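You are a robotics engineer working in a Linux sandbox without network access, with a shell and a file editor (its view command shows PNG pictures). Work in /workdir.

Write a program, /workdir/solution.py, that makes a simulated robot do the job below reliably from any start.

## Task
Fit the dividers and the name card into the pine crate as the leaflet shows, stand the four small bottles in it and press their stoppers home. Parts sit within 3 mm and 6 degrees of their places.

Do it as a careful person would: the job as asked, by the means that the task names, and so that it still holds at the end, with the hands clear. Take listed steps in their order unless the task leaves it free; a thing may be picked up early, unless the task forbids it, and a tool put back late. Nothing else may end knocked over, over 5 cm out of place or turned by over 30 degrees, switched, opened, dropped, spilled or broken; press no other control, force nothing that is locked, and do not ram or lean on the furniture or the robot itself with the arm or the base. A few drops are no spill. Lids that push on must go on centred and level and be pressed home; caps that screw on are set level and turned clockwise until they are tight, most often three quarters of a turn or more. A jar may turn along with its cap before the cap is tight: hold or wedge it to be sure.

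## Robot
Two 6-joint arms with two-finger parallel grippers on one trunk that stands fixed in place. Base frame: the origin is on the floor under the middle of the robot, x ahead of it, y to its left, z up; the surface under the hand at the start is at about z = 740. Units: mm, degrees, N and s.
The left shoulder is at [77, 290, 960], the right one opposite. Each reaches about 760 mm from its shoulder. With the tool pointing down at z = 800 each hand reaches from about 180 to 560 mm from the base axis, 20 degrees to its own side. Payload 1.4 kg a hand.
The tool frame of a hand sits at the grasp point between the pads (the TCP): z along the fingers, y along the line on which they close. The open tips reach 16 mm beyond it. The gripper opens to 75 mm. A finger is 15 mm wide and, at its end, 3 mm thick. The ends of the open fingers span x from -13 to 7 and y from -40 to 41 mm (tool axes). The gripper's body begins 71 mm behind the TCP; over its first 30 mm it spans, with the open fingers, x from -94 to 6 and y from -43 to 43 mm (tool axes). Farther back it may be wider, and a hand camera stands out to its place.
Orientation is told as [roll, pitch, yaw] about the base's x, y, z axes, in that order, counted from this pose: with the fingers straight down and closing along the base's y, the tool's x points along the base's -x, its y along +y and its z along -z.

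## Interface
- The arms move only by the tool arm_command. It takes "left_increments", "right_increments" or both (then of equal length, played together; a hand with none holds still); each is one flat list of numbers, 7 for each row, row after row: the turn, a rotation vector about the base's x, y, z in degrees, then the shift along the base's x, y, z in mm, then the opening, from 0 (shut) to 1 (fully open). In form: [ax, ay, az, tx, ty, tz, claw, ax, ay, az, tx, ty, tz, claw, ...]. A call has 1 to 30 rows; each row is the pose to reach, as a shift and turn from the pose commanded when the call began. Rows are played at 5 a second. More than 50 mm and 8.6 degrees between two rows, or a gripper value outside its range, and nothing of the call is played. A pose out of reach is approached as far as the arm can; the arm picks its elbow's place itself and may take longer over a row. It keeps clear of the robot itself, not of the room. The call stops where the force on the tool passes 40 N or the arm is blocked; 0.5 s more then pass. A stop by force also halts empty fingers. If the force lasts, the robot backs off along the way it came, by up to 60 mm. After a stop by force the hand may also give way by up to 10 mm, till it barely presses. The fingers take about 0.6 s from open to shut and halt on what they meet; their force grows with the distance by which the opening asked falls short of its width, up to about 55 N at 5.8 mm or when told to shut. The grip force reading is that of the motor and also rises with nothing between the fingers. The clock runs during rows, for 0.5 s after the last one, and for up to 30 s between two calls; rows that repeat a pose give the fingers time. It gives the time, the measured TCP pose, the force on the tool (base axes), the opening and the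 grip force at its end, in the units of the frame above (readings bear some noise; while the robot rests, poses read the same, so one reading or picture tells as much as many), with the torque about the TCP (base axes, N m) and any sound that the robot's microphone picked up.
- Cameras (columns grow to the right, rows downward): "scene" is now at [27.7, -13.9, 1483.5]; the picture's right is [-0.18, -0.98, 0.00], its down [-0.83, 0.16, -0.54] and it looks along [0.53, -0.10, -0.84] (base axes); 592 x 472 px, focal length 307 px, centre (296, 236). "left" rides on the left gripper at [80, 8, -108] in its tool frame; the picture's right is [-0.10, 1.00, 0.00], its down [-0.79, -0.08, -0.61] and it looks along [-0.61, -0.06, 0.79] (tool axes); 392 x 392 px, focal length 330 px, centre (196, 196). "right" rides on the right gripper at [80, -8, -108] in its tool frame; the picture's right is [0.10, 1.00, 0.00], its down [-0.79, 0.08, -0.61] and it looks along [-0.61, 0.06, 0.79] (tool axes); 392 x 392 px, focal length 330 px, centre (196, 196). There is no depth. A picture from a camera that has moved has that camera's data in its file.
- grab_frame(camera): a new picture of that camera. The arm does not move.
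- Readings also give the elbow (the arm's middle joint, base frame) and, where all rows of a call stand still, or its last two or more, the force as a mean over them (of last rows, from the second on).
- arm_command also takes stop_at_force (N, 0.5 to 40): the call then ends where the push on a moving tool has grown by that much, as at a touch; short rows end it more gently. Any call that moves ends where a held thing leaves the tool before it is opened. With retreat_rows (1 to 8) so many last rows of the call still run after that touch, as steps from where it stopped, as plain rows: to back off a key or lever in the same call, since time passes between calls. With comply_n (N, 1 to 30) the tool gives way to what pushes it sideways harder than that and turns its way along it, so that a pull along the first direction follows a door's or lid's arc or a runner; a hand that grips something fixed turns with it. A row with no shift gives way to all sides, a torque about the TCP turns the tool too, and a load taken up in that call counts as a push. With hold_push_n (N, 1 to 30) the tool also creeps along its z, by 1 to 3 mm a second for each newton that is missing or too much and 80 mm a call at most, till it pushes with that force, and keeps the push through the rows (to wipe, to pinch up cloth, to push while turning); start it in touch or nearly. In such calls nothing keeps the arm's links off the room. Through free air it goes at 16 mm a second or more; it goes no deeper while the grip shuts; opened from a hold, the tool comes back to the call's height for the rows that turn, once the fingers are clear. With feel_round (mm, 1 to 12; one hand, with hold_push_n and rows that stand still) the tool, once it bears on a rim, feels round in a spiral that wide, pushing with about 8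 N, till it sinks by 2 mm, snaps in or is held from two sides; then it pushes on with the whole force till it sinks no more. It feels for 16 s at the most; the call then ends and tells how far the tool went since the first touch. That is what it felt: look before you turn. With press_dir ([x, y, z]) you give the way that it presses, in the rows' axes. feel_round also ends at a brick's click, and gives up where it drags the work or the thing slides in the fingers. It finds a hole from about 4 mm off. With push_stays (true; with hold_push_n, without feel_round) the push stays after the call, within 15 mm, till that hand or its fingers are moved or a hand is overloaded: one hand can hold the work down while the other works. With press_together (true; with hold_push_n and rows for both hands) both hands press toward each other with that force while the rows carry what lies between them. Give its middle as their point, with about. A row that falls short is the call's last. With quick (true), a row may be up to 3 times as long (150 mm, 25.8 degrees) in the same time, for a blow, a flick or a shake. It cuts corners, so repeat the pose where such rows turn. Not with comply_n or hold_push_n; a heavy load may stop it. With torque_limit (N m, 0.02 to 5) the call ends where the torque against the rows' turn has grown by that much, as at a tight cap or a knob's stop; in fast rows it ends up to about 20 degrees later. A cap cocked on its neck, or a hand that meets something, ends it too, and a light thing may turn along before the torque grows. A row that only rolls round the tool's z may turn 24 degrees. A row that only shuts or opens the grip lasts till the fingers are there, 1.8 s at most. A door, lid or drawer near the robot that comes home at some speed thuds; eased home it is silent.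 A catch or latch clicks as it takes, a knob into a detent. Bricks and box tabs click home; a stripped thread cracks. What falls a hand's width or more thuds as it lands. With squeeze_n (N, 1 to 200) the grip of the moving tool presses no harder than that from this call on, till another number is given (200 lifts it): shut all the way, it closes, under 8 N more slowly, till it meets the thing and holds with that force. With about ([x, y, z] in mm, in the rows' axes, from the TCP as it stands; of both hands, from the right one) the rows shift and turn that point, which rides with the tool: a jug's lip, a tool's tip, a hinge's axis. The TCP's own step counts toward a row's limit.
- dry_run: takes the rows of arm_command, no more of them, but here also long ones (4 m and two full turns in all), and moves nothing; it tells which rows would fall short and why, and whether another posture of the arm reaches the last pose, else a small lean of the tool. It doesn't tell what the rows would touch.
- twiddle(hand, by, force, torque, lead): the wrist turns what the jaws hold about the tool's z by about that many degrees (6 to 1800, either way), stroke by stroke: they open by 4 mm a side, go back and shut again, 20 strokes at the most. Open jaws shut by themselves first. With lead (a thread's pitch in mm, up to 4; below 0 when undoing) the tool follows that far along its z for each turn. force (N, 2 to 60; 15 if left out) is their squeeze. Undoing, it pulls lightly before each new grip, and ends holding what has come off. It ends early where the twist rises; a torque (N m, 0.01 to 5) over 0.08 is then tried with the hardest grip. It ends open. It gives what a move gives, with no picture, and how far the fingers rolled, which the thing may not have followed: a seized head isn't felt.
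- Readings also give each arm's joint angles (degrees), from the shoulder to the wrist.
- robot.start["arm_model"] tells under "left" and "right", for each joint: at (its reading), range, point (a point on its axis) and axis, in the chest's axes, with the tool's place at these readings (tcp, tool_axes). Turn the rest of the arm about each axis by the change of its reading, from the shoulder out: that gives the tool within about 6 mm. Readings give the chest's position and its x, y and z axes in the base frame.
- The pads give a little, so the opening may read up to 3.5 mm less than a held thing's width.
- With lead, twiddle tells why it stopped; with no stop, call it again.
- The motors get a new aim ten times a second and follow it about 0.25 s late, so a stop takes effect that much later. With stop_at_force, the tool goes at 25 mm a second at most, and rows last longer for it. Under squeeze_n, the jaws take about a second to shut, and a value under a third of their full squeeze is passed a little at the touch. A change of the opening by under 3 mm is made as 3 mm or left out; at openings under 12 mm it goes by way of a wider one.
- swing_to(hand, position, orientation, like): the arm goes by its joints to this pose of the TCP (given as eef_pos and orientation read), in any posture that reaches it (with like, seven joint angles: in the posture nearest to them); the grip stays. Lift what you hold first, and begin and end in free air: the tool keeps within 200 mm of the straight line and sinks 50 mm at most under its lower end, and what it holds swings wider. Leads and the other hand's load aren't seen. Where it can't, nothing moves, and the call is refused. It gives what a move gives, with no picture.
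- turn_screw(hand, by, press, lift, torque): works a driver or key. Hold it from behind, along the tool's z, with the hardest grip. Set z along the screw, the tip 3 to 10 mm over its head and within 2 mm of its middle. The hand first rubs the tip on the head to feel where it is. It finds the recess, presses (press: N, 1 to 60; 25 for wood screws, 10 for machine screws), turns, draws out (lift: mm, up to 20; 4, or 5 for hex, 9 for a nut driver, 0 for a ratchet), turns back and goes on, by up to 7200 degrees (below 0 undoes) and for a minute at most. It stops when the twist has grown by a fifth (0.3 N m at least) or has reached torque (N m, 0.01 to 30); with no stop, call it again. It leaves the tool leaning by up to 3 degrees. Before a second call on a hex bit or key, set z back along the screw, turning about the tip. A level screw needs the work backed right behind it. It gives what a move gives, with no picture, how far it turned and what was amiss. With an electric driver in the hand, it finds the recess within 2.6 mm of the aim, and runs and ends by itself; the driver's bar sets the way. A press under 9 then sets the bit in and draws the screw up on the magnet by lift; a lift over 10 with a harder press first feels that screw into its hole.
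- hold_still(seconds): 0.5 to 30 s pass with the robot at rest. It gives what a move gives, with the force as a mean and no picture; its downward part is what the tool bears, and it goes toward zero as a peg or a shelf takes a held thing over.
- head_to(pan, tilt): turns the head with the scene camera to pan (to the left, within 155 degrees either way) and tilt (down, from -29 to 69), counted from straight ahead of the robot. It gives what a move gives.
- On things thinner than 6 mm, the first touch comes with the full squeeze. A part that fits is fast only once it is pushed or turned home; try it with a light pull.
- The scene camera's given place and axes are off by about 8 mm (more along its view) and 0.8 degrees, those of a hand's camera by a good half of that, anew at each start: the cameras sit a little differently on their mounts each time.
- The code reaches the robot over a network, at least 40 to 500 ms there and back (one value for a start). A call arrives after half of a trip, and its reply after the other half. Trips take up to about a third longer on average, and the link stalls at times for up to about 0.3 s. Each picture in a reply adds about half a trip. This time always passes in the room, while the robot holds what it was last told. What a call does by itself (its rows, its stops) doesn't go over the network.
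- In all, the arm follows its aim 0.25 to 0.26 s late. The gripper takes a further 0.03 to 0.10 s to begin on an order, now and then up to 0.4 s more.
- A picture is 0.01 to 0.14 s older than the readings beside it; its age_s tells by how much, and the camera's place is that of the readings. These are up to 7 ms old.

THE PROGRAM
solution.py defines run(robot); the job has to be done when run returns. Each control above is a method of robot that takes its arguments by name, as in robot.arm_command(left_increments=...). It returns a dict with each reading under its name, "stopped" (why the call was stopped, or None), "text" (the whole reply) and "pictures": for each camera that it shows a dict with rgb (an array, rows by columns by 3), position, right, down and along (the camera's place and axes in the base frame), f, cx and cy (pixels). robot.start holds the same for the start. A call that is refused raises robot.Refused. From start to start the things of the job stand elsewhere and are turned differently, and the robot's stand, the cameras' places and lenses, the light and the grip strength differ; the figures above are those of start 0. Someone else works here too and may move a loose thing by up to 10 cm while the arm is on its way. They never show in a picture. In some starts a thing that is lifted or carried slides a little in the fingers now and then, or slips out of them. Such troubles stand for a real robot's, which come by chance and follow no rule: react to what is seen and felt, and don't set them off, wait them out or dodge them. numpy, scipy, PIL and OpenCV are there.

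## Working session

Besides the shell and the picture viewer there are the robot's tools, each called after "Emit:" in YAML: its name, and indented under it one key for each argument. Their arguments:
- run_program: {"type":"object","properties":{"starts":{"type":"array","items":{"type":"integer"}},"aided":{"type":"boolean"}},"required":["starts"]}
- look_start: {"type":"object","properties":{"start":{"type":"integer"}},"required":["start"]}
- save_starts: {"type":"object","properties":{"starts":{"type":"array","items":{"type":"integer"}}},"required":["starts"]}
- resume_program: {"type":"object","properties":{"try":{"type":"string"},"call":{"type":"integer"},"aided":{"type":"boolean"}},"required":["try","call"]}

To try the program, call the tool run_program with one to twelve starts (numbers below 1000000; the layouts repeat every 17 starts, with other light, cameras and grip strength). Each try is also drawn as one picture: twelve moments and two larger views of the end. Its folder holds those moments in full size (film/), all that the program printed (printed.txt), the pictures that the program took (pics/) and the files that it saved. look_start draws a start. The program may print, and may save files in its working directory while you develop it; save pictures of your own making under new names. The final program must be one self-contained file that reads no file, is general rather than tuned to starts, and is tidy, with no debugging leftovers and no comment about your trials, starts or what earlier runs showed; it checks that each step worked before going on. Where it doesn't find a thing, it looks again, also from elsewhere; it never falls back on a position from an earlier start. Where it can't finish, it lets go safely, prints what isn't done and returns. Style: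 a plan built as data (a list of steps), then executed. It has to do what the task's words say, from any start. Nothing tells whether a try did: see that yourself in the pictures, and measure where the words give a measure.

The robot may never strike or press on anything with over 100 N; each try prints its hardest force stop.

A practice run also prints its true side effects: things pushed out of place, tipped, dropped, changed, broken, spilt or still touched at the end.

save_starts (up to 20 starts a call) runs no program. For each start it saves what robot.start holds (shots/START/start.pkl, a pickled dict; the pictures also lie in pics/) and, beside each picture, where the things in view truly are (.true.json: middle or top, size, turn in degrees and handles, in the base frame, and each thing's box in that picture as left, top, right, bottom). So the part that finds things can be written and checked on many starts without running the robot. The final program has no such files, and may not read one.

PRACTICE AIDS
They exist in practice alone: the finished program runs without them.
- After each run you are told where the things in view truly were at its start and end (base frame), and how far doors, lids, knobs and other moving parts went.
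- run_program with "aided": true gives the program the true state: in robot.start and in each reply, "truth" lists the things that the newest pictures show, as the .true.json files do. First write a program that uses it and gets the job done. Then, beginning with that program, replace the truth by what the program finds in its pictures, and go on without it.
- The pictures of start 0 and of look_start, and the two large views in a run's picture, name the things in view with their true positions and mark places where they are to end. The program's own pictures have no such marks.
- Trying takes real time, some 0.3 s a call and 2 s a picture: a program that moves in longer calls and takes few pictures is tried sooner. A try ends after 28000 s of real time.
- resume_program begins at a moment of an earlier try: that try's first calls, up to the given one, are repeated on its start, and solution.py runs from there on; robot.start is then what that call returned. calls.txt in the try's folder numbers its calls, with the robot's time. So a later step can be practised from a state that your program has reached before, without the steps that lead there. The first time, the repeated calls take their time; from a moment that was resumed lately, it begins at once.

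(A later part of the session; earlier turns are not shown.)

```bash
cd /workdir; ls; ls src dev runs; wc -l src/*.py; cat build.py; cat src/a_geometry.py src/b_shapes.py
```

```text
build.py
dev
k0.py
pics
runs
shots
solution.py
src
start0
tab.py
v
dev:
__pycache__
ba.py
cal.pkl
crop.py
fing.pkl
fing.py
fit0.py
harness.py
kin.py
km.py
km2.py
km3.py
mock0.py
off.py
ortho.py
ov.py
prog.py
safe.py
sheet.py
t1.py
t10.py
t11.py
t12.py
t13.py
t14.py
t15.py
t16.py
t17.py
t18.py
t19.py
t2.py
t3.py
t4.py
t5.py
t6.py
t7.py
t8.py
t9.py
views.pkl
x_data.py

runs:
002_start1
003_start7
004_start7
005_start0
005_start12
005_start7
005_start9
006_start7
007_start17
007_start18
007_start19
007_start20
007_start21
007_start22
007_start23
007_start24
007_start25
008_start26
008_start27
008_start28
008_start29
008_start30
008_start31
008_start32
008_start33

src:
a_geometry.py
b_shapes.py
c_arm.py
d_vision.py
e1_room.py
e2_finding.py
f_rig.py
g_grasps.py
  151 src/a_geometry.py
  159 src/b_shapes.py
  141 src/c_arm.py
  176 src/d_vision.py
  151 src/e1_room.py
  181 src/e2_finding.py
  140 src/f_rig.py
  105 src/g_grasps.py
 1204 total
import glob,sys
src=''.join(open(f).read() for f in sorted(glob.glob('/workdir/src/*.py')))
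open('/workdir/dev/prog.py','w').write(src)
if len(sys.argv)>1:
    extra=''.join('\n\n'+open(f'/workdir/dev/{n}.py').read() for n in sys.argv[1:] if n!='final')
    open('/workdir/solution.py','w').write(src+extra)
print(len(src.splitlines()),'lines')
"""Assemble the bottle crate: two dividers, the name card, four bottles and their stoppers.

The head camera maps the table. The hand cameras are calibrated on their own fingers and on
the crate, and then measure every part before it is gripped, while it is held and after it is
let go. The job is a list of steps (see plan), each with an action and a check.
Units are mm, degrees and N; poses are 4 x 4 matrices in the robot's base frame.
"""
import itertools
from collections import namedtuple

import cv2
import numpy as np
from scipy.ndimage import gaussian_filter1d
from scipy.optimize import least_squares
from scipy.sparse.csgraph import dijkstra
from scipy.spatial.transform import Rotation

TABLE_Z = 740.0
BOARD_Z = 749.0
UP = np.array([0.0, 0.0, 1.0])


class Trouble(Exception):
    """Something did not go as intended; the step may be tried again."""


# ---------------------------------------------------------------------------- geometry

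def shift(x=0.0, y=0.0, z=0.0):
    pose = np.tile(np.eye(4), np.broadcast(x, y, z).shape + (1, 1))
    pose[..., 0, 3], pose[..., 1, 3], pose[..., 2, 3] = x, y, z
    return pose


def spin(axis, degrees):
    """Turn about a coordinate axis ("x", "y" or "z"); the angle may be an array."""
    i, j = {"x": (1, 2), "y": (2, 0), "z": (0, 1)}[axis]
    angle = np.radians(degrees)
    pose = np.tile(np.eye(4), np.shape(angle) + (1, 1))
    pose[..., i, i] = pose[..., j, j] = np.cos(angle)
    pose[..., j, i] = np.sin(angle)
    pose[..., i, j] = -np.sin(angle)
    return pose


def motion(six):
    """Pose from a rotation vector and a shift."""
    pose = np.eye(4)
    pose[:3, :3] = cv2.Rodrigues(np.radians(np.asarray(six[:3], float)))[0]
    pose[:3, 3] = six[3:]
    return pose


def turn_of(pose):
    return Rotation.from_matrix(pose[..., :3, :3]).as_rotvec(degrees=True)


def inverse(pose):
    return np.linalg.inv(pose)


def apply(pose, points):
    return np.asarray(points, float) @ np.swapaxes(pose[..., :3, :3], -1, -2) + pose[..., None, :3, 3]


def place_of(pose):
    return pose[..., :3, 3]


def difference(goal, pose):
    """Turn and shift, in base axes, that lead from pose to goal."""
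    return np.concatenate([turn_of(goal @ inverse(pose)), place_of(goal) - place_of(pose)], -1)


def moved(pose, six):
    """The pose turned about its own origin and shifted, in base axes."""
    result = motion(six)
    result[:3, :3] = result[:3, :3] @ pose[:3, :3]
    result[:3, 3] += pose[:3, 3]
    return result


def between(start, end, count):
    """Poses along the straight line from start (left out) to end."""
    step = difference(end, start)
    return np.array([moved(start, step * (k + 1) / count) for k in range(count)])


def norm(vectors):
    return np.linalg.norm(vectors, axis=-1)


def unit(vectors):
    return vectors / np.maximum(norm(vectors), 1e-9)[..., None]


def dot(a, b):
    return (a * b).sum(-1)


def lean_of(pose):
    return float(np.degrees(np.arccos(np.clip(pose[2, 2], -1, 1))))


def yaw_of(pose):
    return float(np.degrees(np.arctan2(pose[1, 0], pose[0, 0])))


Solid = namedtuple("Solid", "pose half round")


def box(x0, x1, y0, y1, z0, z1):
    low, high = np.array([x0, y0, z0], float), np.array([x1, y1, z1], float)
    return Solid(shift(*(low + high) / 2), abs(high - low) / 2, False)


def cylinder(radius, z0, z1):
    return Solid(shift(z=(z0 + z1) / 2), np.array([radius, radius, (z1 - z0) / 2]), True)


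class Solids:
    """Boxes and cylinders, for distances and for lines of sight."""

    def __init__(self, solids):
        self.inward = inverse(np.array([s.pose for s in solids]).reshape(-1, 4, 4))
        self.half = np.array([s.half for s in solids]).reshape(-1, 1, 3)
        self.round = np.array([s.round for s in solids], bool)

    def distance(self, points):
        """Distance of each point from the nearest solid, below zero inside it."""
        local = apply(self.inward, points.reshape(-1, 3))
        beyond = abs(local) - self.half
        beyond[self.round, :, 0] = norm(local[self.round, :, :2]) - self.half[self.round, :, 0]
        beyond[self.round, :, 1] = -1e3
        distance = norm(np.maximum(beyond, 0)) + np.minimum(beyond.max(-1), 0)
        return distance.min(0, initial=1e3).reshape(points.shape[:-1])

    def hide(self, eye, points):
        """Which points lie behind a solid, seen from the eye."""
        half = self.half - 0.6
        start = apply(self.inward, eye[None])
        ray = apply(self.inward, points) - start + 1e-7
        ends = np.array([(-half - start) / ray, (half - start) / ray])
        enter, leave = ends.min(0), ends.max(0)
        a, b = dot(ray[..., :2], ray[..., :2]), dot(ray[..., :2], start[..., :2])
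        root = b * b - a * (dot(start[..., :2], start[..., :2]) - half[..., 0] ** 2)
        reach = np.sign(root) * np.sqrt(abs(root))
        enter[self.round, :, 0] = ((-b - reach) / a)[self.round]
        leave[self.round, :, 0] = ((-b + reach) / a)[self.round]
        enter, leave = enter.max(-1), leave.min(-1)
        return ((enter < leave) & (enter < 1) & (leave > 0)).any(0)


# ------------------------------------------------------------------------------ shapes

X, Y, Z = np.eye(3)
RED, GREEN, DARK, ANY = range(4)
TONES = np.array([[3.0, -3.0, 0.0], [-3.0, 3.0, 0.0], [-0.6, -0.6, -0.6], [0.0, 0.0, 0.0]])

Edge = namedtuple("Edge", "points along face other crease tone")
Outline = namedtuple("Outline", "points along outward rim tone")


def straight(start, end, face, other, crease=False, tone=RED, pitch=5.0):
    """Samples of the edge between two faces. A crease also shows where both faces are seen."""
    start, end = np.array(start, float), np.array(end, float)
    count = max(2, int(norm(end - start) / pitch))
    points = start + np.linspace(0.06, 0.94, count)[:, None] * (end - start)
    return Edge(points, *(np.array([v] * count) for v in (unit(end - start), face, other, crease, tone)))


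def ring(radius, z, axial, radial=1, slope=0.0, crease=False, tone=ANY, count=36):
    """Samples of the circular edge between a cylinder and an end face, which may slope."""
    out = spin("z", np.arange(count) * 360 / count)[:, :3, 0]
    return Edge(out * radius + z * Z, np.cross(Z, out), out * radial, unit(axial * Z + slope * out),
                *(np.array([v] * count) for v in (crease, tone)))


def box_edges(solid, **style):
    edges = []
    for along, a, b in ((X, Y, Z), (Y, Z, X), (Z, X, Y)):
        for face, other in itertools.product((a, -a), (b, -b)):
            middle = place_of(solid.pose) + (face + other) * solid.half
            edges.append(straight(middle - along * solid.half, middle + along * solid.half, face, other, **style))
    return edges


class Shape:
    """A rigid part: solids for clearances, edges and turned flanks for fitting it to pictures."""

    def __init__(self, solids, edges=(), flanks=(), balls=None, glass=False):
        self.solids, self.opaque = solids, [] if glass else solids
        self.edges = Edge(*map(np.concatenate, zip(*edges))) if edges else None
        self.flanks = np.array([(*(np.add(low, np.subtract(high, low) * t)), *unit(np.subtract(high, low)), tone)
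                                for low, high, count, tone in flanks for t in np.linspace(0, 1, count)])
        self.balls = balls

    def outline(self, eye):
        """The edges that may show from the eye, in the part's own frame."""
        edges = self.edges
        ray = unit(eye - edges.points)
        a, b = dot(edges.face, ray), dot(edges.other, ray)
        rim = (a > 0) != (b > 0)
        shown = (rim | (edges.crease & (a > 0))) & (np.minimum(abs(a), abs(b)) > 0.03)
        parts = [(edges.points[shown], edges.along[shown], (edges.face + edges.other)[shown],
                  rim[shown], np.where(rim, edges.tone, ANY)[shown])]
        if len(self.flanks):
            r, z, dr, dz, tone = self.flanks.T
            cosine = (r + dr * (eye[2] - z) / dz) / max(norm(eye[:2]), 1e-3)
            shown = abs(cosine) < 0.9
            for side in (1, -1):
                angle = np.arctan2(eye[1], eye[0]) + side * np.arccos(np.clip(cosine, -1, 1))
                out = np.c_[np.cos(angle), np.sin(angle), 0 * angle]
                parts.append([v[shown] for v in (out * r[:, None] + np.outer(z, Z), out * dr[:, None] + np.outer(dz, Z),
                                                 out, shown, tone.astype(int))])
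        return Outline(*map(np.concatenate, zip(*parts)))


CRATE_OUT, CRATE_IN, RIM_Z, FLOOR_Z = (65.5, 74.5), (57.6, 66.8), 69.3, 8.0
POCKET_X, POCKET_FLOOR_Z, POCKET_TOP_Z = -70.7, 44.0, 58.0
CELL = (30.1, 34.6)
DIVIDER_HEIGHT, BOTTLE_HEIGHT, COLLAR_RADIUS = 74.0, 190.0, 13.35
CORK_RADIUS, CORK_LENGTH, CAP_RADIUS, STOPPER_HEIGHT = 8.9, 19.0, 14.4, 31.0


def crate_shape():
    (ox, oy), (ix, iy), top = CRATE_OUT, CRATE_IN, RIM_Z
    solids = [box(-ix, ix, -iy, iy, 0, FLOOR_Z), box(-75.5, -ox, -36, 36, 41.5, POCKET_TOP_Z)]
    edges = []
    for s in (1, -1):
        solids += [box(s * ix, s * ox, -oy, oy, 0, top), box(-ox, ox, s * iy, s * oy, 0, top)]
        edges += [straight((s * ox, -oy, top), (s * ox, oy, top), s * X, Z),
                  straight((-ox, s * oy, top), (ox, s * oy, top), s * Y, Z),
                  straight((s * ix, -iy, top), (s * ix, iy, top), -s * X, Z, crease=True, tone=ANY),
                  straight((-ix, s * iy, top), (ix, s * iy, top), -s * Y, Z, crease=True, tone=ANY),
                  straight((s * ox, -30, 0), (s * ox, 30, 0), s * X, -Z),
                  straight((-25, s * oy, 0), (25, s * oy, 0), s * Y, -Z)]
        edges += [straight((s * ox, t * oy, 12), (s * ox, t * oy, top), s * X, t * Y) for t in (1, -1)]
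    return Shape(solids, edges)


def plate_shape(length, thickness, height):
    """A plate standing along y, with its origin in the middle of its lower edge."""
    solid = box(-thickness / 2, thickness / 2, -length / 2, length / 2, 0, height)
    balls = [(0, y, z, 4) for y in np.linspace(3 - length / 2, length / 2 - 3, 9) for z in np.linspace(4, height - 4, 4)]
    return Shape([solid], box_edges(solid, crease=True, pitch=4.0), balls=np.array(balls))


def bottle_shape():
    """Origin in the middle of the base. The pink filling and the collar are what shows."""
    solids = [cylinder(25.5, 0, 108), cylinder(22, 108, 120), cylinder(17.5, 120, 133),
              cylinder(12.3, 133, 168), cylinder(COLLAR_RADIUS, 168, BOTTLE_HEIGHT)]
    edges = [ring(COLLAR_RADIUS, BOTTLE_HEIGHT, 1, crease=True), ring(9.3, BOTTLE_HEIGHT, 1, -1, crease=True),
             ring(COLLAR_RADIUS, 168, -1), ring(9.7, 152.1, 1, tone=RED, count=20),
             ring(23, 105, 1, slope=2.5, tone=RED), ring(23, 4, -1, tone=RED)]
    flanks = [((23.1, 7), (23.1, 100), 24, RED), ((22.5, 107), (10.6, 137), 12, RED),
              ((9.8, 141), (9.8, 150), 4, RED), ((COLLAR_RADIUS, 170), (COLLAR_RADIUS, 188), 7, ANY)]
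    balls = [(0, 0, z, 26) for z in (26, 48, 70, 92, 108)] + [(0, 0, 135, 18), (0, 0, 158, 14), (0, 0, 178, 16)]
    balls += [(*19.5 * spin("z", a)[:2, 0], 6, 6) for a in range(0, 360, 45)]
    return Shape(solids, edges, flanks, np.array(balls), glass=True)


def stopper_shape():
    """Origin in the middle of the cork's end."""
    solids = [cylinder(CORK_RADIUS, 0, CORK_LENGTH), cylinder(CAP_RADIUS, CORK_LENGTH, STOPPER_HEIGHT)]
    edges = [ring(CAP_RADIUS - 0.3, STOPPER_HEIGHT, 1, crease=True, tone=DARK), ring(CAP_RADIUS, CORK_LENGTH, -1, tone=DARK),
             ring(CORK_RADIUS - 1.5, 0, -1, tone=RED, count=20)]
    flanks = [((CAP_RADIUS, CORK_LENGTH + 2), (CAP_RADIUS, STOPPER_HEIGHT - 2), 5, DARK),
              ((CORK_RADIUS, 3), (CORK_RADIUS, CORK_LENGTH - 2), 6, RED)]
    return Shape(solids, edges, flanks, np.array([(0, 0, 9, 9.5), (0, 0, 24, 15.5)]))


class Fingers:
    """The outline of the two fingers as their own camera sees them, in the tool frame."""

    opaque = []
    CORNERS = np.array([[-52.1, 2.34, -36.9], [-26.0, 0.59, -7.6], [-17.5, 0.05, 1.85], [-4.95, 0.0, 15.5],
                        [5.1, 0.12, 16.0], [5.95, 2.63, 16.0], [6.1, 7.5, -11.7], [6.4, 22.45, -48.0]])

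    def __init__(self, opening):
        self.sides = [(self.CORNERS + opening / 2 * Y) * (1, s, 1) for s in (1, -1)]

    def outline(self, eye):
        points, along, outward = [], [], []
        for sign, corners in zip((1, -1), self.sides):
            for start, end, count in zip(corners, corners[1:], (14, 6, 6, 2, 2, 12, 14)):
                points += [start + (end - start) * (k + 0.5) / count for k in range(count)]
                along += [unit(end - start)] * count
                outward += [sign * np.cross(end - start, start - eye)] * count
        count = len(points)
        return Outline(np.array(points), np.array(along), np.array(outward), np.ones(count, bool), np.full(count, DARK))


CRATE, BOTTLE, STOPPER = crate_shape(), bottle_shape(), stopper_shape()
LONG_DIVIDER = plate_shape(132, 5, DIVIDER_HEIGHT)
SHORT_DIVIDER = plate_shape(114, 5, DIVIDER_HEIGHT)
CARD = plate_shape(64, 3, 52)
BOARD_SOLID = box(-160, 160, -400, 400, TABLE_Z - BOARD_Z, 0)
BOARD = Shape([BOARD_SOLID], box_edges(BOARD_SOLID, tone=GREEN, pitch=12.0))


class Thing:
    """A part and where it is thought to be; doubt is how far off that may be."""

    def __init__(self, name, shape, pose, doubt=0.0):
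        self.name, self.shape, self.pose, self.doubt = name, shape, pose, doubt

    def solids(self, pose=None, grown=0.0):
        pose = self.pose if pose is None else pose
        return [Solid(pose @ s.pose, s.half + grown, s.round) for s in self.shape.solids]
```

```bash
cd /workdir; cat src/c_arm.py src/d_vision.py
```

```text
# -------------------------------------------------------------------------------- arms

LINKS = [(shift(), "z"), (shift(20), "y"), (shift(z=264), "y"), (shift(245, 0, 60), "y"), (shift(74), "z"), (shift(), "x")]
FLANGE = shift(166.3, 0, -44) @ spin("y", 90)
LIMITS = np.array([[-120, -80, -70, -87, -85, -116], [120, 115, 83, 87, 85, 116]], float)
LEVERS = np.array([8.0, 8.0, 6.0, 4.0, 3.0, 2.0])  # mm that the hand sweeps per degree of each joint
STIFFNESS = np.radians([80.0, 80.0, 80.0, 10.0, 10.0, 10.0])  # N m per degree
FINGERS_DOWN = spin("y", 180)
WIDEST = 75.0
ARM_BALLS = {1: [(0, 0, z, 52) for z in (90, 180, 264)],
             2: [(x, 0, 58, 46) for x in (30, 85, 140, 195, 245)],
             3: [(37, 0, 0, 38), (74, 0, 0, 38), (74, 0, 35, 36), (74, 0, 62, 36)]}
FOREARM, HAND = 3, 12  # where their balls begin in the list of an arm's balls


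def joint_frames(base, angles):
    """The frames of the six joints and of the tool; angles may hold many postures."""
    frames = [base]
    for k, (link, axis) in enumerate(LINKS):
        frames.append(frames[-1] @ link @ spin(axis, angles[..., k]))
    return frames[1:] + [frames[-1] @ FLANGE]


def joint_angles(base, tool):
    """The elbow-up posture for a tool pose; NaN where it is out of reach."""
    wrist = inverse(base) @ tool @ inverse(FLANGE)
    pan = np.degrees(np.arctan2(wrist[..., 1, 3], wrist[..., 0, 3]))
    wrist = spin("z", -pan) @ wrist
    pitch = np.arctan2(-wrist[..., 2, 0], wrist[..., 0, 0])
    swing = np.arcsin(np.clip(wrist[..., 1, 0], -1, 1))
    roll = np.arctan2(-wrist[..., 1, 2], wrist[..., 1, 1])
    out, up = wrist[..., 0, 3] - 20 - 74 * np.cos(pitch), wrist[..., 2, 3] + 74 * np.sin(pitch)
    upper, fore = 264.0, np.hypot(245, 60)
    with np.errstate(invalid="ignore"):
        bend = np.arccos((out ** 2 + up ** 2 - upper ** 2 - fore ** 2) / (2 * upper * fore))
    shoulder = np.arctan2(out, up) - np.arctan2(fore * np.sin(bend), upper + fore * np.cos(bend))
    elbow = bend - np.arctan2(245, 60)
    return np.degrees(np.stack([np.radians(pan), shoulder, elbow, pitch - shoulder - elbow, swing, roll], -1))


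def weight_torques(frames, loads):
    """Torques (N m) that weights put on the joints. A load is (frame, point, newtons)."""
    torques = np.zeros(frames[0].shape[:-2] + (6,))
    for index, point, weight in loads:
        centre = apply(frames[index], [point])[..., 0, :]
        for k, (_, name) in enumerate(LINKS[:index + 1]):
            arm, axis = centre - place_of(frames[k]), frames[k][..., :3, "xyz".index(name)]
            torques[..., k] += weight * (arm[..., 0] * axis[..., 1] - arm[..., 1] * axis[..., 0]) / 1000
    return torques


def hand_balls(opening, camera_side):
    """Balls that cover the gripper and its camera, in the tool frame."""
    balls = [(x, y, -84, 21) for x in (-76, -44, -12) for y in (-28, 0, 28)]
    balls += [(-44, 0, -115, 35), (-44, 0, -145, 35), (88, 8 * camera_side, -116, 27)]
    balls += [(x, 4 * camera_side, -128, 16) for x in (0, 28, 56)]
    for z, back, thickness, count in ((13.2, -7, 3, 3), (6, -14, 4.5, 3), (-3, -22, 6, 3), (-14, -32, 9, 3),
                                      (-26, -43, 14, 3), (-40, -57, 20, 3), (-55, -80, 28, 4)):
        radius = max(thickness / 2 + 1, 3)
        balls += [(x, side * (opening + thickness) / 2, z, radius)
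                  for x in np.linspace(back + radius, 7 - radius, count) for side in (1, -1)]
    return np.array(balls, float)


class Arm:
    """One arm: its readings, and a model of how the true hand differs from them."""

    OWN_WEIGHT = [(1, (0, 0, 132), 13.0), (2, (122, 0, 30), 10.0), (3, (60, 0, 0), 8.0), (5, (70, 0, -8), 7.5)]
    # joint offsets, sag per N m, error of the base, error of the tool
    USUAL = np.r_[np.zeros(6), 0, 0.04, 0.03, 0.3, 0.1, 0, 0, -0.7, 0, 0, 0, 0, 0, 0, 0, 0, 0, -1.5]
    SPREAD = np.r_[0.6, 1.5, 1.5, 2.2, 2.0, 2.5, 1e-3, 0.05, 0.12, 0.4, 0.3, 1e-3,
                   0.6, 0.7, 1.0, 14, 10, 10, 0.2, 0.2, 0.2, 1, 1, 2]

    def __init__(self, side, start):
        self.side, self.sign = side, 1 if side == "left" else -1
        self.base = shift(60, 300 * self.sign, 960)
        self.read(start)
        self.aim, self.goal = self.reading, self.angles
        self.claw = min(1.0, self.opening / WIDEST)
        self.mount = inverse(self.reading) @ camera_pose(start["pictures"][side])
        self.errors = self.USUAL.copy()
        self.doubt = 22.0
        self.sightings = []
        self.trim = np.zeros(6)
        self.held = self.grip = None

    def read(self, reply):
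        roll, pitch, yaw = reply[self.side + "_orientation"]
        self.reading = shift(*reply[self.side + "_eef_pos"]) @ spin("z", yaw) @ spin("y", pitch) @ spin("x", roll) @ FINGERS_DOWN
        self.angles = joint_angles(self.base, self.reading)
        self.opening = reply[self.side + "_gripper_width"]
        self.force = np.array(reply[self.side + "_wrist_force"])

    def _play(self, angles, errors):
        return errors[:6] + errors[6:12] * weight_torques(joint_frames(self.base, angles), self.OWN_WEIGHT)

    def frames(self, angles, errors=None):
        """The true frames of the joints and the tool at these joint readings."""
        errors = self.errors if errors is None else errors
        frames = joint_frames(self.base @ motion(errors[12:18]), angles + self._play(angles, errors))
        return frames[:6] + [frames[6] @ motion(errors[18:])]

    def tool(self, angles=None):
        return self.frames(self.angles if angles is None else angles)[6]

    def solve(self, tool):
        """The joint readings at which the tool truly has this pose."""
        true = joint_angles(self.base @ motion(self.errors[12:18]), tool @ inverse(motion(self.errors[18:])))
        return true - self._play(true - self._play(true, self.errors), self.errors)

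    def balls(self, angles, opening):
        """Centres and radii of balls that cover the arm; those of the hand come last."""
        frames = self.frames(angles)
        groups = [(frames[k], np.array(balls, float)) for k, balls in ARM_BALLS.items()]
        groups.append((frames[6], hand_balls(opening, self.sign)))
        return (np.concatenate([apply(frame, balls[:, :3]) for frame, balls in groups], -2),
                np.concatenate([balls[:, 3] for _, balls in groups]))

    def calibrate(self):
        """Fit the error model to the camera poses that were measured on the crate."""
        angles, cameras, weights = map(np.array, zip(*self.sightings))

        def misfit(scaled):
            tools = self.frames(angles, self.USUAL + scaled * self.SPREAD)[6]
            off = difference(cameras @ inverse(self.mount), tools)
            return np.r_[np.einsum("nij,nj->ni", weights, off).ravel(), scaled]

        scaled = least_squares(misfit, (self.errors - self.USUAL) / self.SPREAD, loss="soft_l1", f_scale=2.5, ftol=1e-4).x
        self.errors = self.USUAL + scaled * self.SPREAD
        self.doubt = max(2.0, 14.0 - 3 * len(angles))


def joint_room(angles):
    """Degrees left to the nearest joint limit; below zero where the posture is out of reach."""
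    return np.nan_to_num(np.minimum(angles - LIMITS[0], LIMITS[1] - angles).min(-1), nan=-90.0)


def sweep(a, b):
    return norm((a - b) * LEVERS)


# ------------------------------------------------------------------------------ vision

def camera_pose(picture):
    pose = shift(*picture["position"])
    pose[:3, :3] = Rotation.from_matrix(np.c_[picture["right"], picture["down"], picture["along"]]).as_matrix()
    return pose


class View:
    """A picture, its camera's pose, and what of the robot stands in its way."""

    def __init__(self, picture, pose, balls=None, arm=None):
        self.picture, self.rgb = picture, picture["rgb"].astype(np.float32) + 12
        red, green, blue = np.moveaxis(np.log(cv2.GaussianBlur(self.rgb, (0, 0), 0.6)), -1, 0)
        self.tints = np.dstack([red - green, blue - green, (red + green + blue) / 3])
        self.focal, self.centre = picture["f"], np.array([picture["cx"], picture["cy"]])
        self.pose, self.arm = pose, arm
        self.balls = balls or (np.zeros((0, 3)), np.zeros(0))
        self.free = np.pad(np.ones(np.subtract(self.rgb.shape[:2], 8), np.uint8), 4)
        if arm:
            self.angles, self.opening = arm.angles, arm.opening

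    def mask_fingers(self):
        to_camera = inverse(self.arm.mount)
        self.free[4:-4, 4:-4] = 1
        for corners in Fingers(self.opening).sides:
            outline = self.pixels(apply(to_camera, np.r_[corners, [corners[-1] * (1, 1.2, 1.3)]])).astype(np.int32)
            cv2.fillPoly(self.free, [outline], 0)
            cv2.polylines(self.free, [outline], True, 0, 7)
        self.free[int(self.pixels(apply(to_camera, [(7, 0, -56)]))[0, 1]):] = 0

    def pixels(self, points):
        """Picture coordinates of points given in the camera's frame."""
        return points[..., :2] / np.maximum(points[..., 2:], 1.0) * self.focal + self.centre

    def project(self, points):
        return self.pixels(apply(inverse(self.pose), points.reshape(-1, 3))).reshape(points.shape[:-1] + (2,))

    def cover(self, solids):
        """The pixels that these solids cover."""
        covered = np.zeros(self.free.shape, np.uint8)
        for pose, half, is_round in solids:
            ring_points = spin("z", np.arange(0, 360, 30))[:, :2, 0] if is_round else itertools.product((1, -1), repeat=2)
            corners = apply(inverse(self.pose) @ pose, np.array([(*p, z) for p in ring_points for z in (1, -1)]) * half)
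            if corners[:, 2].min() > 20:
                cv2.fillConvexPoly(covered, cv2.convexHull(self.pixels(corners).astype(np.int32)), 1)
        return covered > 0

    def lookup(self, image, pixels):
        column, row = (np.clip(np.nan_to_num(pixels[..., k]), 0, image.shape[1 - k] - 1).astype(int) for k in (0, 1))
        return image[row, column]

    def shows(self, points, solids, camera=None):
        """Which of these points are in the picture and not hidden."""
        camera = self.pose if camera is None else camera
        seen = self.lookup(self.free, self.pixels(apply(inverse(camera), points))) > 0
        seen[seen] = in_sight(place_of(camera), points[seen], solids, self.balls)
        return seen

    def edges(self, pixels, normals, tones, reach):
        """Offsets and strengths of the edges that cross each normal within reach."""
        steps = np.arange(-reach - 3, reach + 3.01, 0.5)
        sideways = np.arange(-2, 3)[:, None] * (normals[:, None, None, ::-1] * (-1, 1))
        grid = (pixels[:, None, None] + steps[:, None, None] * normals[:, None, None] + sideways - 0.5).astype(np.float32)
        colours = cv2.remap(self.rgb, grid.reshape(len(pixels), -1, 2), None, cv2.INTER_LINEAR,
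                            borderMode=cv2.BORDER_REPLICATE).reshape(len(pixels), len(steps), 5, 3).mean(2)
        slope = 2 * gaussian_filter1d(colours, 1.6, axis=1, order=1)
        level = gaussian_filter1d(colours, 4.0, axis=1)
        toned = -dot(slope / level, TONES[tones][:, None])
        size = norm(slope) / colours.mean((1, 2))[:, None]
        size = np.where((tones == ANY)[:, None], size, toned if reach > 4 else size * (toned > -0.3 * size))
        before, here, after = size[:, :-2], size[:, 1:-1], size[:, 2:]
        peak = (here > before) & (here >= after) & (here > 0.035) & (abs(steps[1:-1]) <= reach)
        offsets = steps[1:-1] + 0.25 * (before - after) / np.minimum(before - 2 * here + after, -1e-9)
        strengths = np.where(peak, here, 0)
        return offsets, np.where(strengths > 0.35 * strengths.max(1, keepdims=True), strengths, 0)


def in_sight(eye, points, solids, balls):
    centres, radii = balls
    ray = unit(points - eye)
    along = np.clip(ray @ (centres - eye).T, 0, norm(points - eye)[:, None])
    behind_robot = (norm(eye + along[..., None] * ray[:, None] - centres) < radii).any(1)
    return ~behind_robot & ~solids.hide(eye, points)


Term = namedtuple("Term", "view shape poses screens")  # poses(x) gives the camera's and the shape's pose
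Fit = namedtuple("Fit", "x covariance support count")


class Match:
    """The edges of one picture that lie near one shape's outline."""

    def __init__(self, term, x, reach):
        self.term = view, shape, poses, screens = term
        camera, pose = poses(x)
        to_camera = inverse(camera) @ pose
        eye = place_of(inverse(to_camera))
        outline = shape.outline(eye)
        pixels_per_mm = view.focal / np.median(norm(outline.points - eye))
        self.reach = float(np.clip(reach * pixels_per_mm, 2, 45))
        solids = Solids(screens + [Solid(pose @ s.pose, s.half, s.round) for s in shape.opaque])
        keep = view.shows(apply(pose, outline.points + 0.3 * unit(outline.outward)), solids, camera)
        keep &= outline.rim | (pixels_per_mm > 0.5)
        if self.reach > 6 and (outline.tone[keep] != ANY).sum() > 15:
            keep &= outline.tone != ANY
        self.points, self.tones = outline.points[keep], outline.tone[keep]
        self.pixels, ahead, outside = (view.pixels(apply(to_camera, self.points + 0.2 * unit(step)))
                                       for step in (0 * self.points, outline.along[keep], outline.outward[keep]))
        normals = unit(ahead - self.pixels)[:, ::-1] * (-1, 1)
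        self.normals = normals * np.where(dot(normals, outside - self.pixels) < 0, -1, 1)[:, None]
        if keep.any():
            self.offsets, self.strengths = view.edges(self.pixels, self.normals, self.tones, self.reach)
        else:
            self.offsets = self.strengths = np.zeros((0, 1))

    def position(self, x):
        camera, pose = self.term.poses(x)
        return dot(self.term.view.pixels(apply(inverse(camera) @ pose, self.points)) - self.pixels, self.normals)

    def misfit(self, position, scale):
        """Distance to the best edge for each sample, and whether it has one."""
        gaps = self.offsets - position[:, None]
        best = np.argmax(self.strengths / (1 + (gaps / scale) ** 2), 1)[:, None]
        return np.take_along_axis(gaps, best, 1)[:, 0], np.take_along_axis(self.strengths, best, 1)[:, 0] > 0


def fit(terms, spread, reach, start=None):
    """Find the parameters (zero, give or take spread) that lay the outlines on the pictures' edges.

    The search begins reach mm wide and narrows. Support is, for each term, the share of the
    visible outline that ends on an edge.
    """
    prior = np.diag(1 / np.square(np.asarray(spread, float)))
    x = np.zeros(len(prior)) if start is None else np.array(start, float)
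    reaches = [reach * 0.55 ** k for k in range(12) if reach * 0.55 ** k > 1.5] + [1.2, 0.8]
    for reach in reaches:
        matches = [Match(term, x, reach) for term in terms]
        origin, bases = x, [m.position(x) for m in matches]
        slopes = [np.array([m.position(x + step) - base for step in 0.01 * np.eye(len(x))]).T / 0.01
                  for m, base in zip(matches, bases)]
        for share in (0.6, 0.4, 0.28, 0.22, 0.22):
            information, pull, hits = prior.copy(), -prior @ x, []
            for m, base, slope in zip(matches, bases, slopes):
                scale = share * m.reach
                gap, found = m.misfit(base + slope @ (x - origin), scale)
                weight = found / (1 + (gap / scale) ** 2) ** 2 / (3 * scale ** 2)
                information += slope.T @ (slope * weight[:, None])
                pull += slope.T @ (weight * gap)
                hits.append(found & (abs(gap) < 1.0))
            x = x + np.linalg.solve(information, pull)
    return Fit(x, np.linalg.inv(information), [h.sum() / max(len(h), 1) for h in hits], [int(h.sum()) for h in hits])


def slide(term, spread, reach):
    """Parameters that shift the whole outline, by up to reach pixels, to where it parts two tones best."""
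    view, x = term.view, np.zeros(len(spread))
    match = Match(term, x, 30)
    if len(match.points) < 10:
        return x
    steps = np.arange(-reach, reach + 1, 2.5)
    shifts = np.stack(np.meshgrid(steps, steps), -1).reshape(-1, 1, 2)
    logs = np.log(cv2.GaussianBlur(view.rgb, (0, 0), 2))
    inner, outer = (match.pixels + shifts + step * match.normals for step in (-4, 4))
    contrast = dot(view.lookup(logs, inner) - view.lookup(logs, outer), TONES[match.tones]).clip(-0.3, 0.6)
    best = shifts[np.argmax((contrast * view.lookup(view.free, inner) * view.lookup(view.free, outer)).mean(1)), 0]
    slope = np.array([match.position(step) - match.position(x) for step in 0.01 * np.diag(spread)]).T / 0.01
    return np.linalg.solve(slope.T @ slope + 30 * np.eye(len(x)), slope.T @ match.normals @ best) * spread


def refine(view, shape, pose, spread, reach, screens):
    """The pose of one shape that fits one picture best, with the fit."""
    result = fit([Term(view, shape, lambda x: (view.pose, moved(pose, x)), screens)], spread, reach)
    return moved(pose, result.x), result
```

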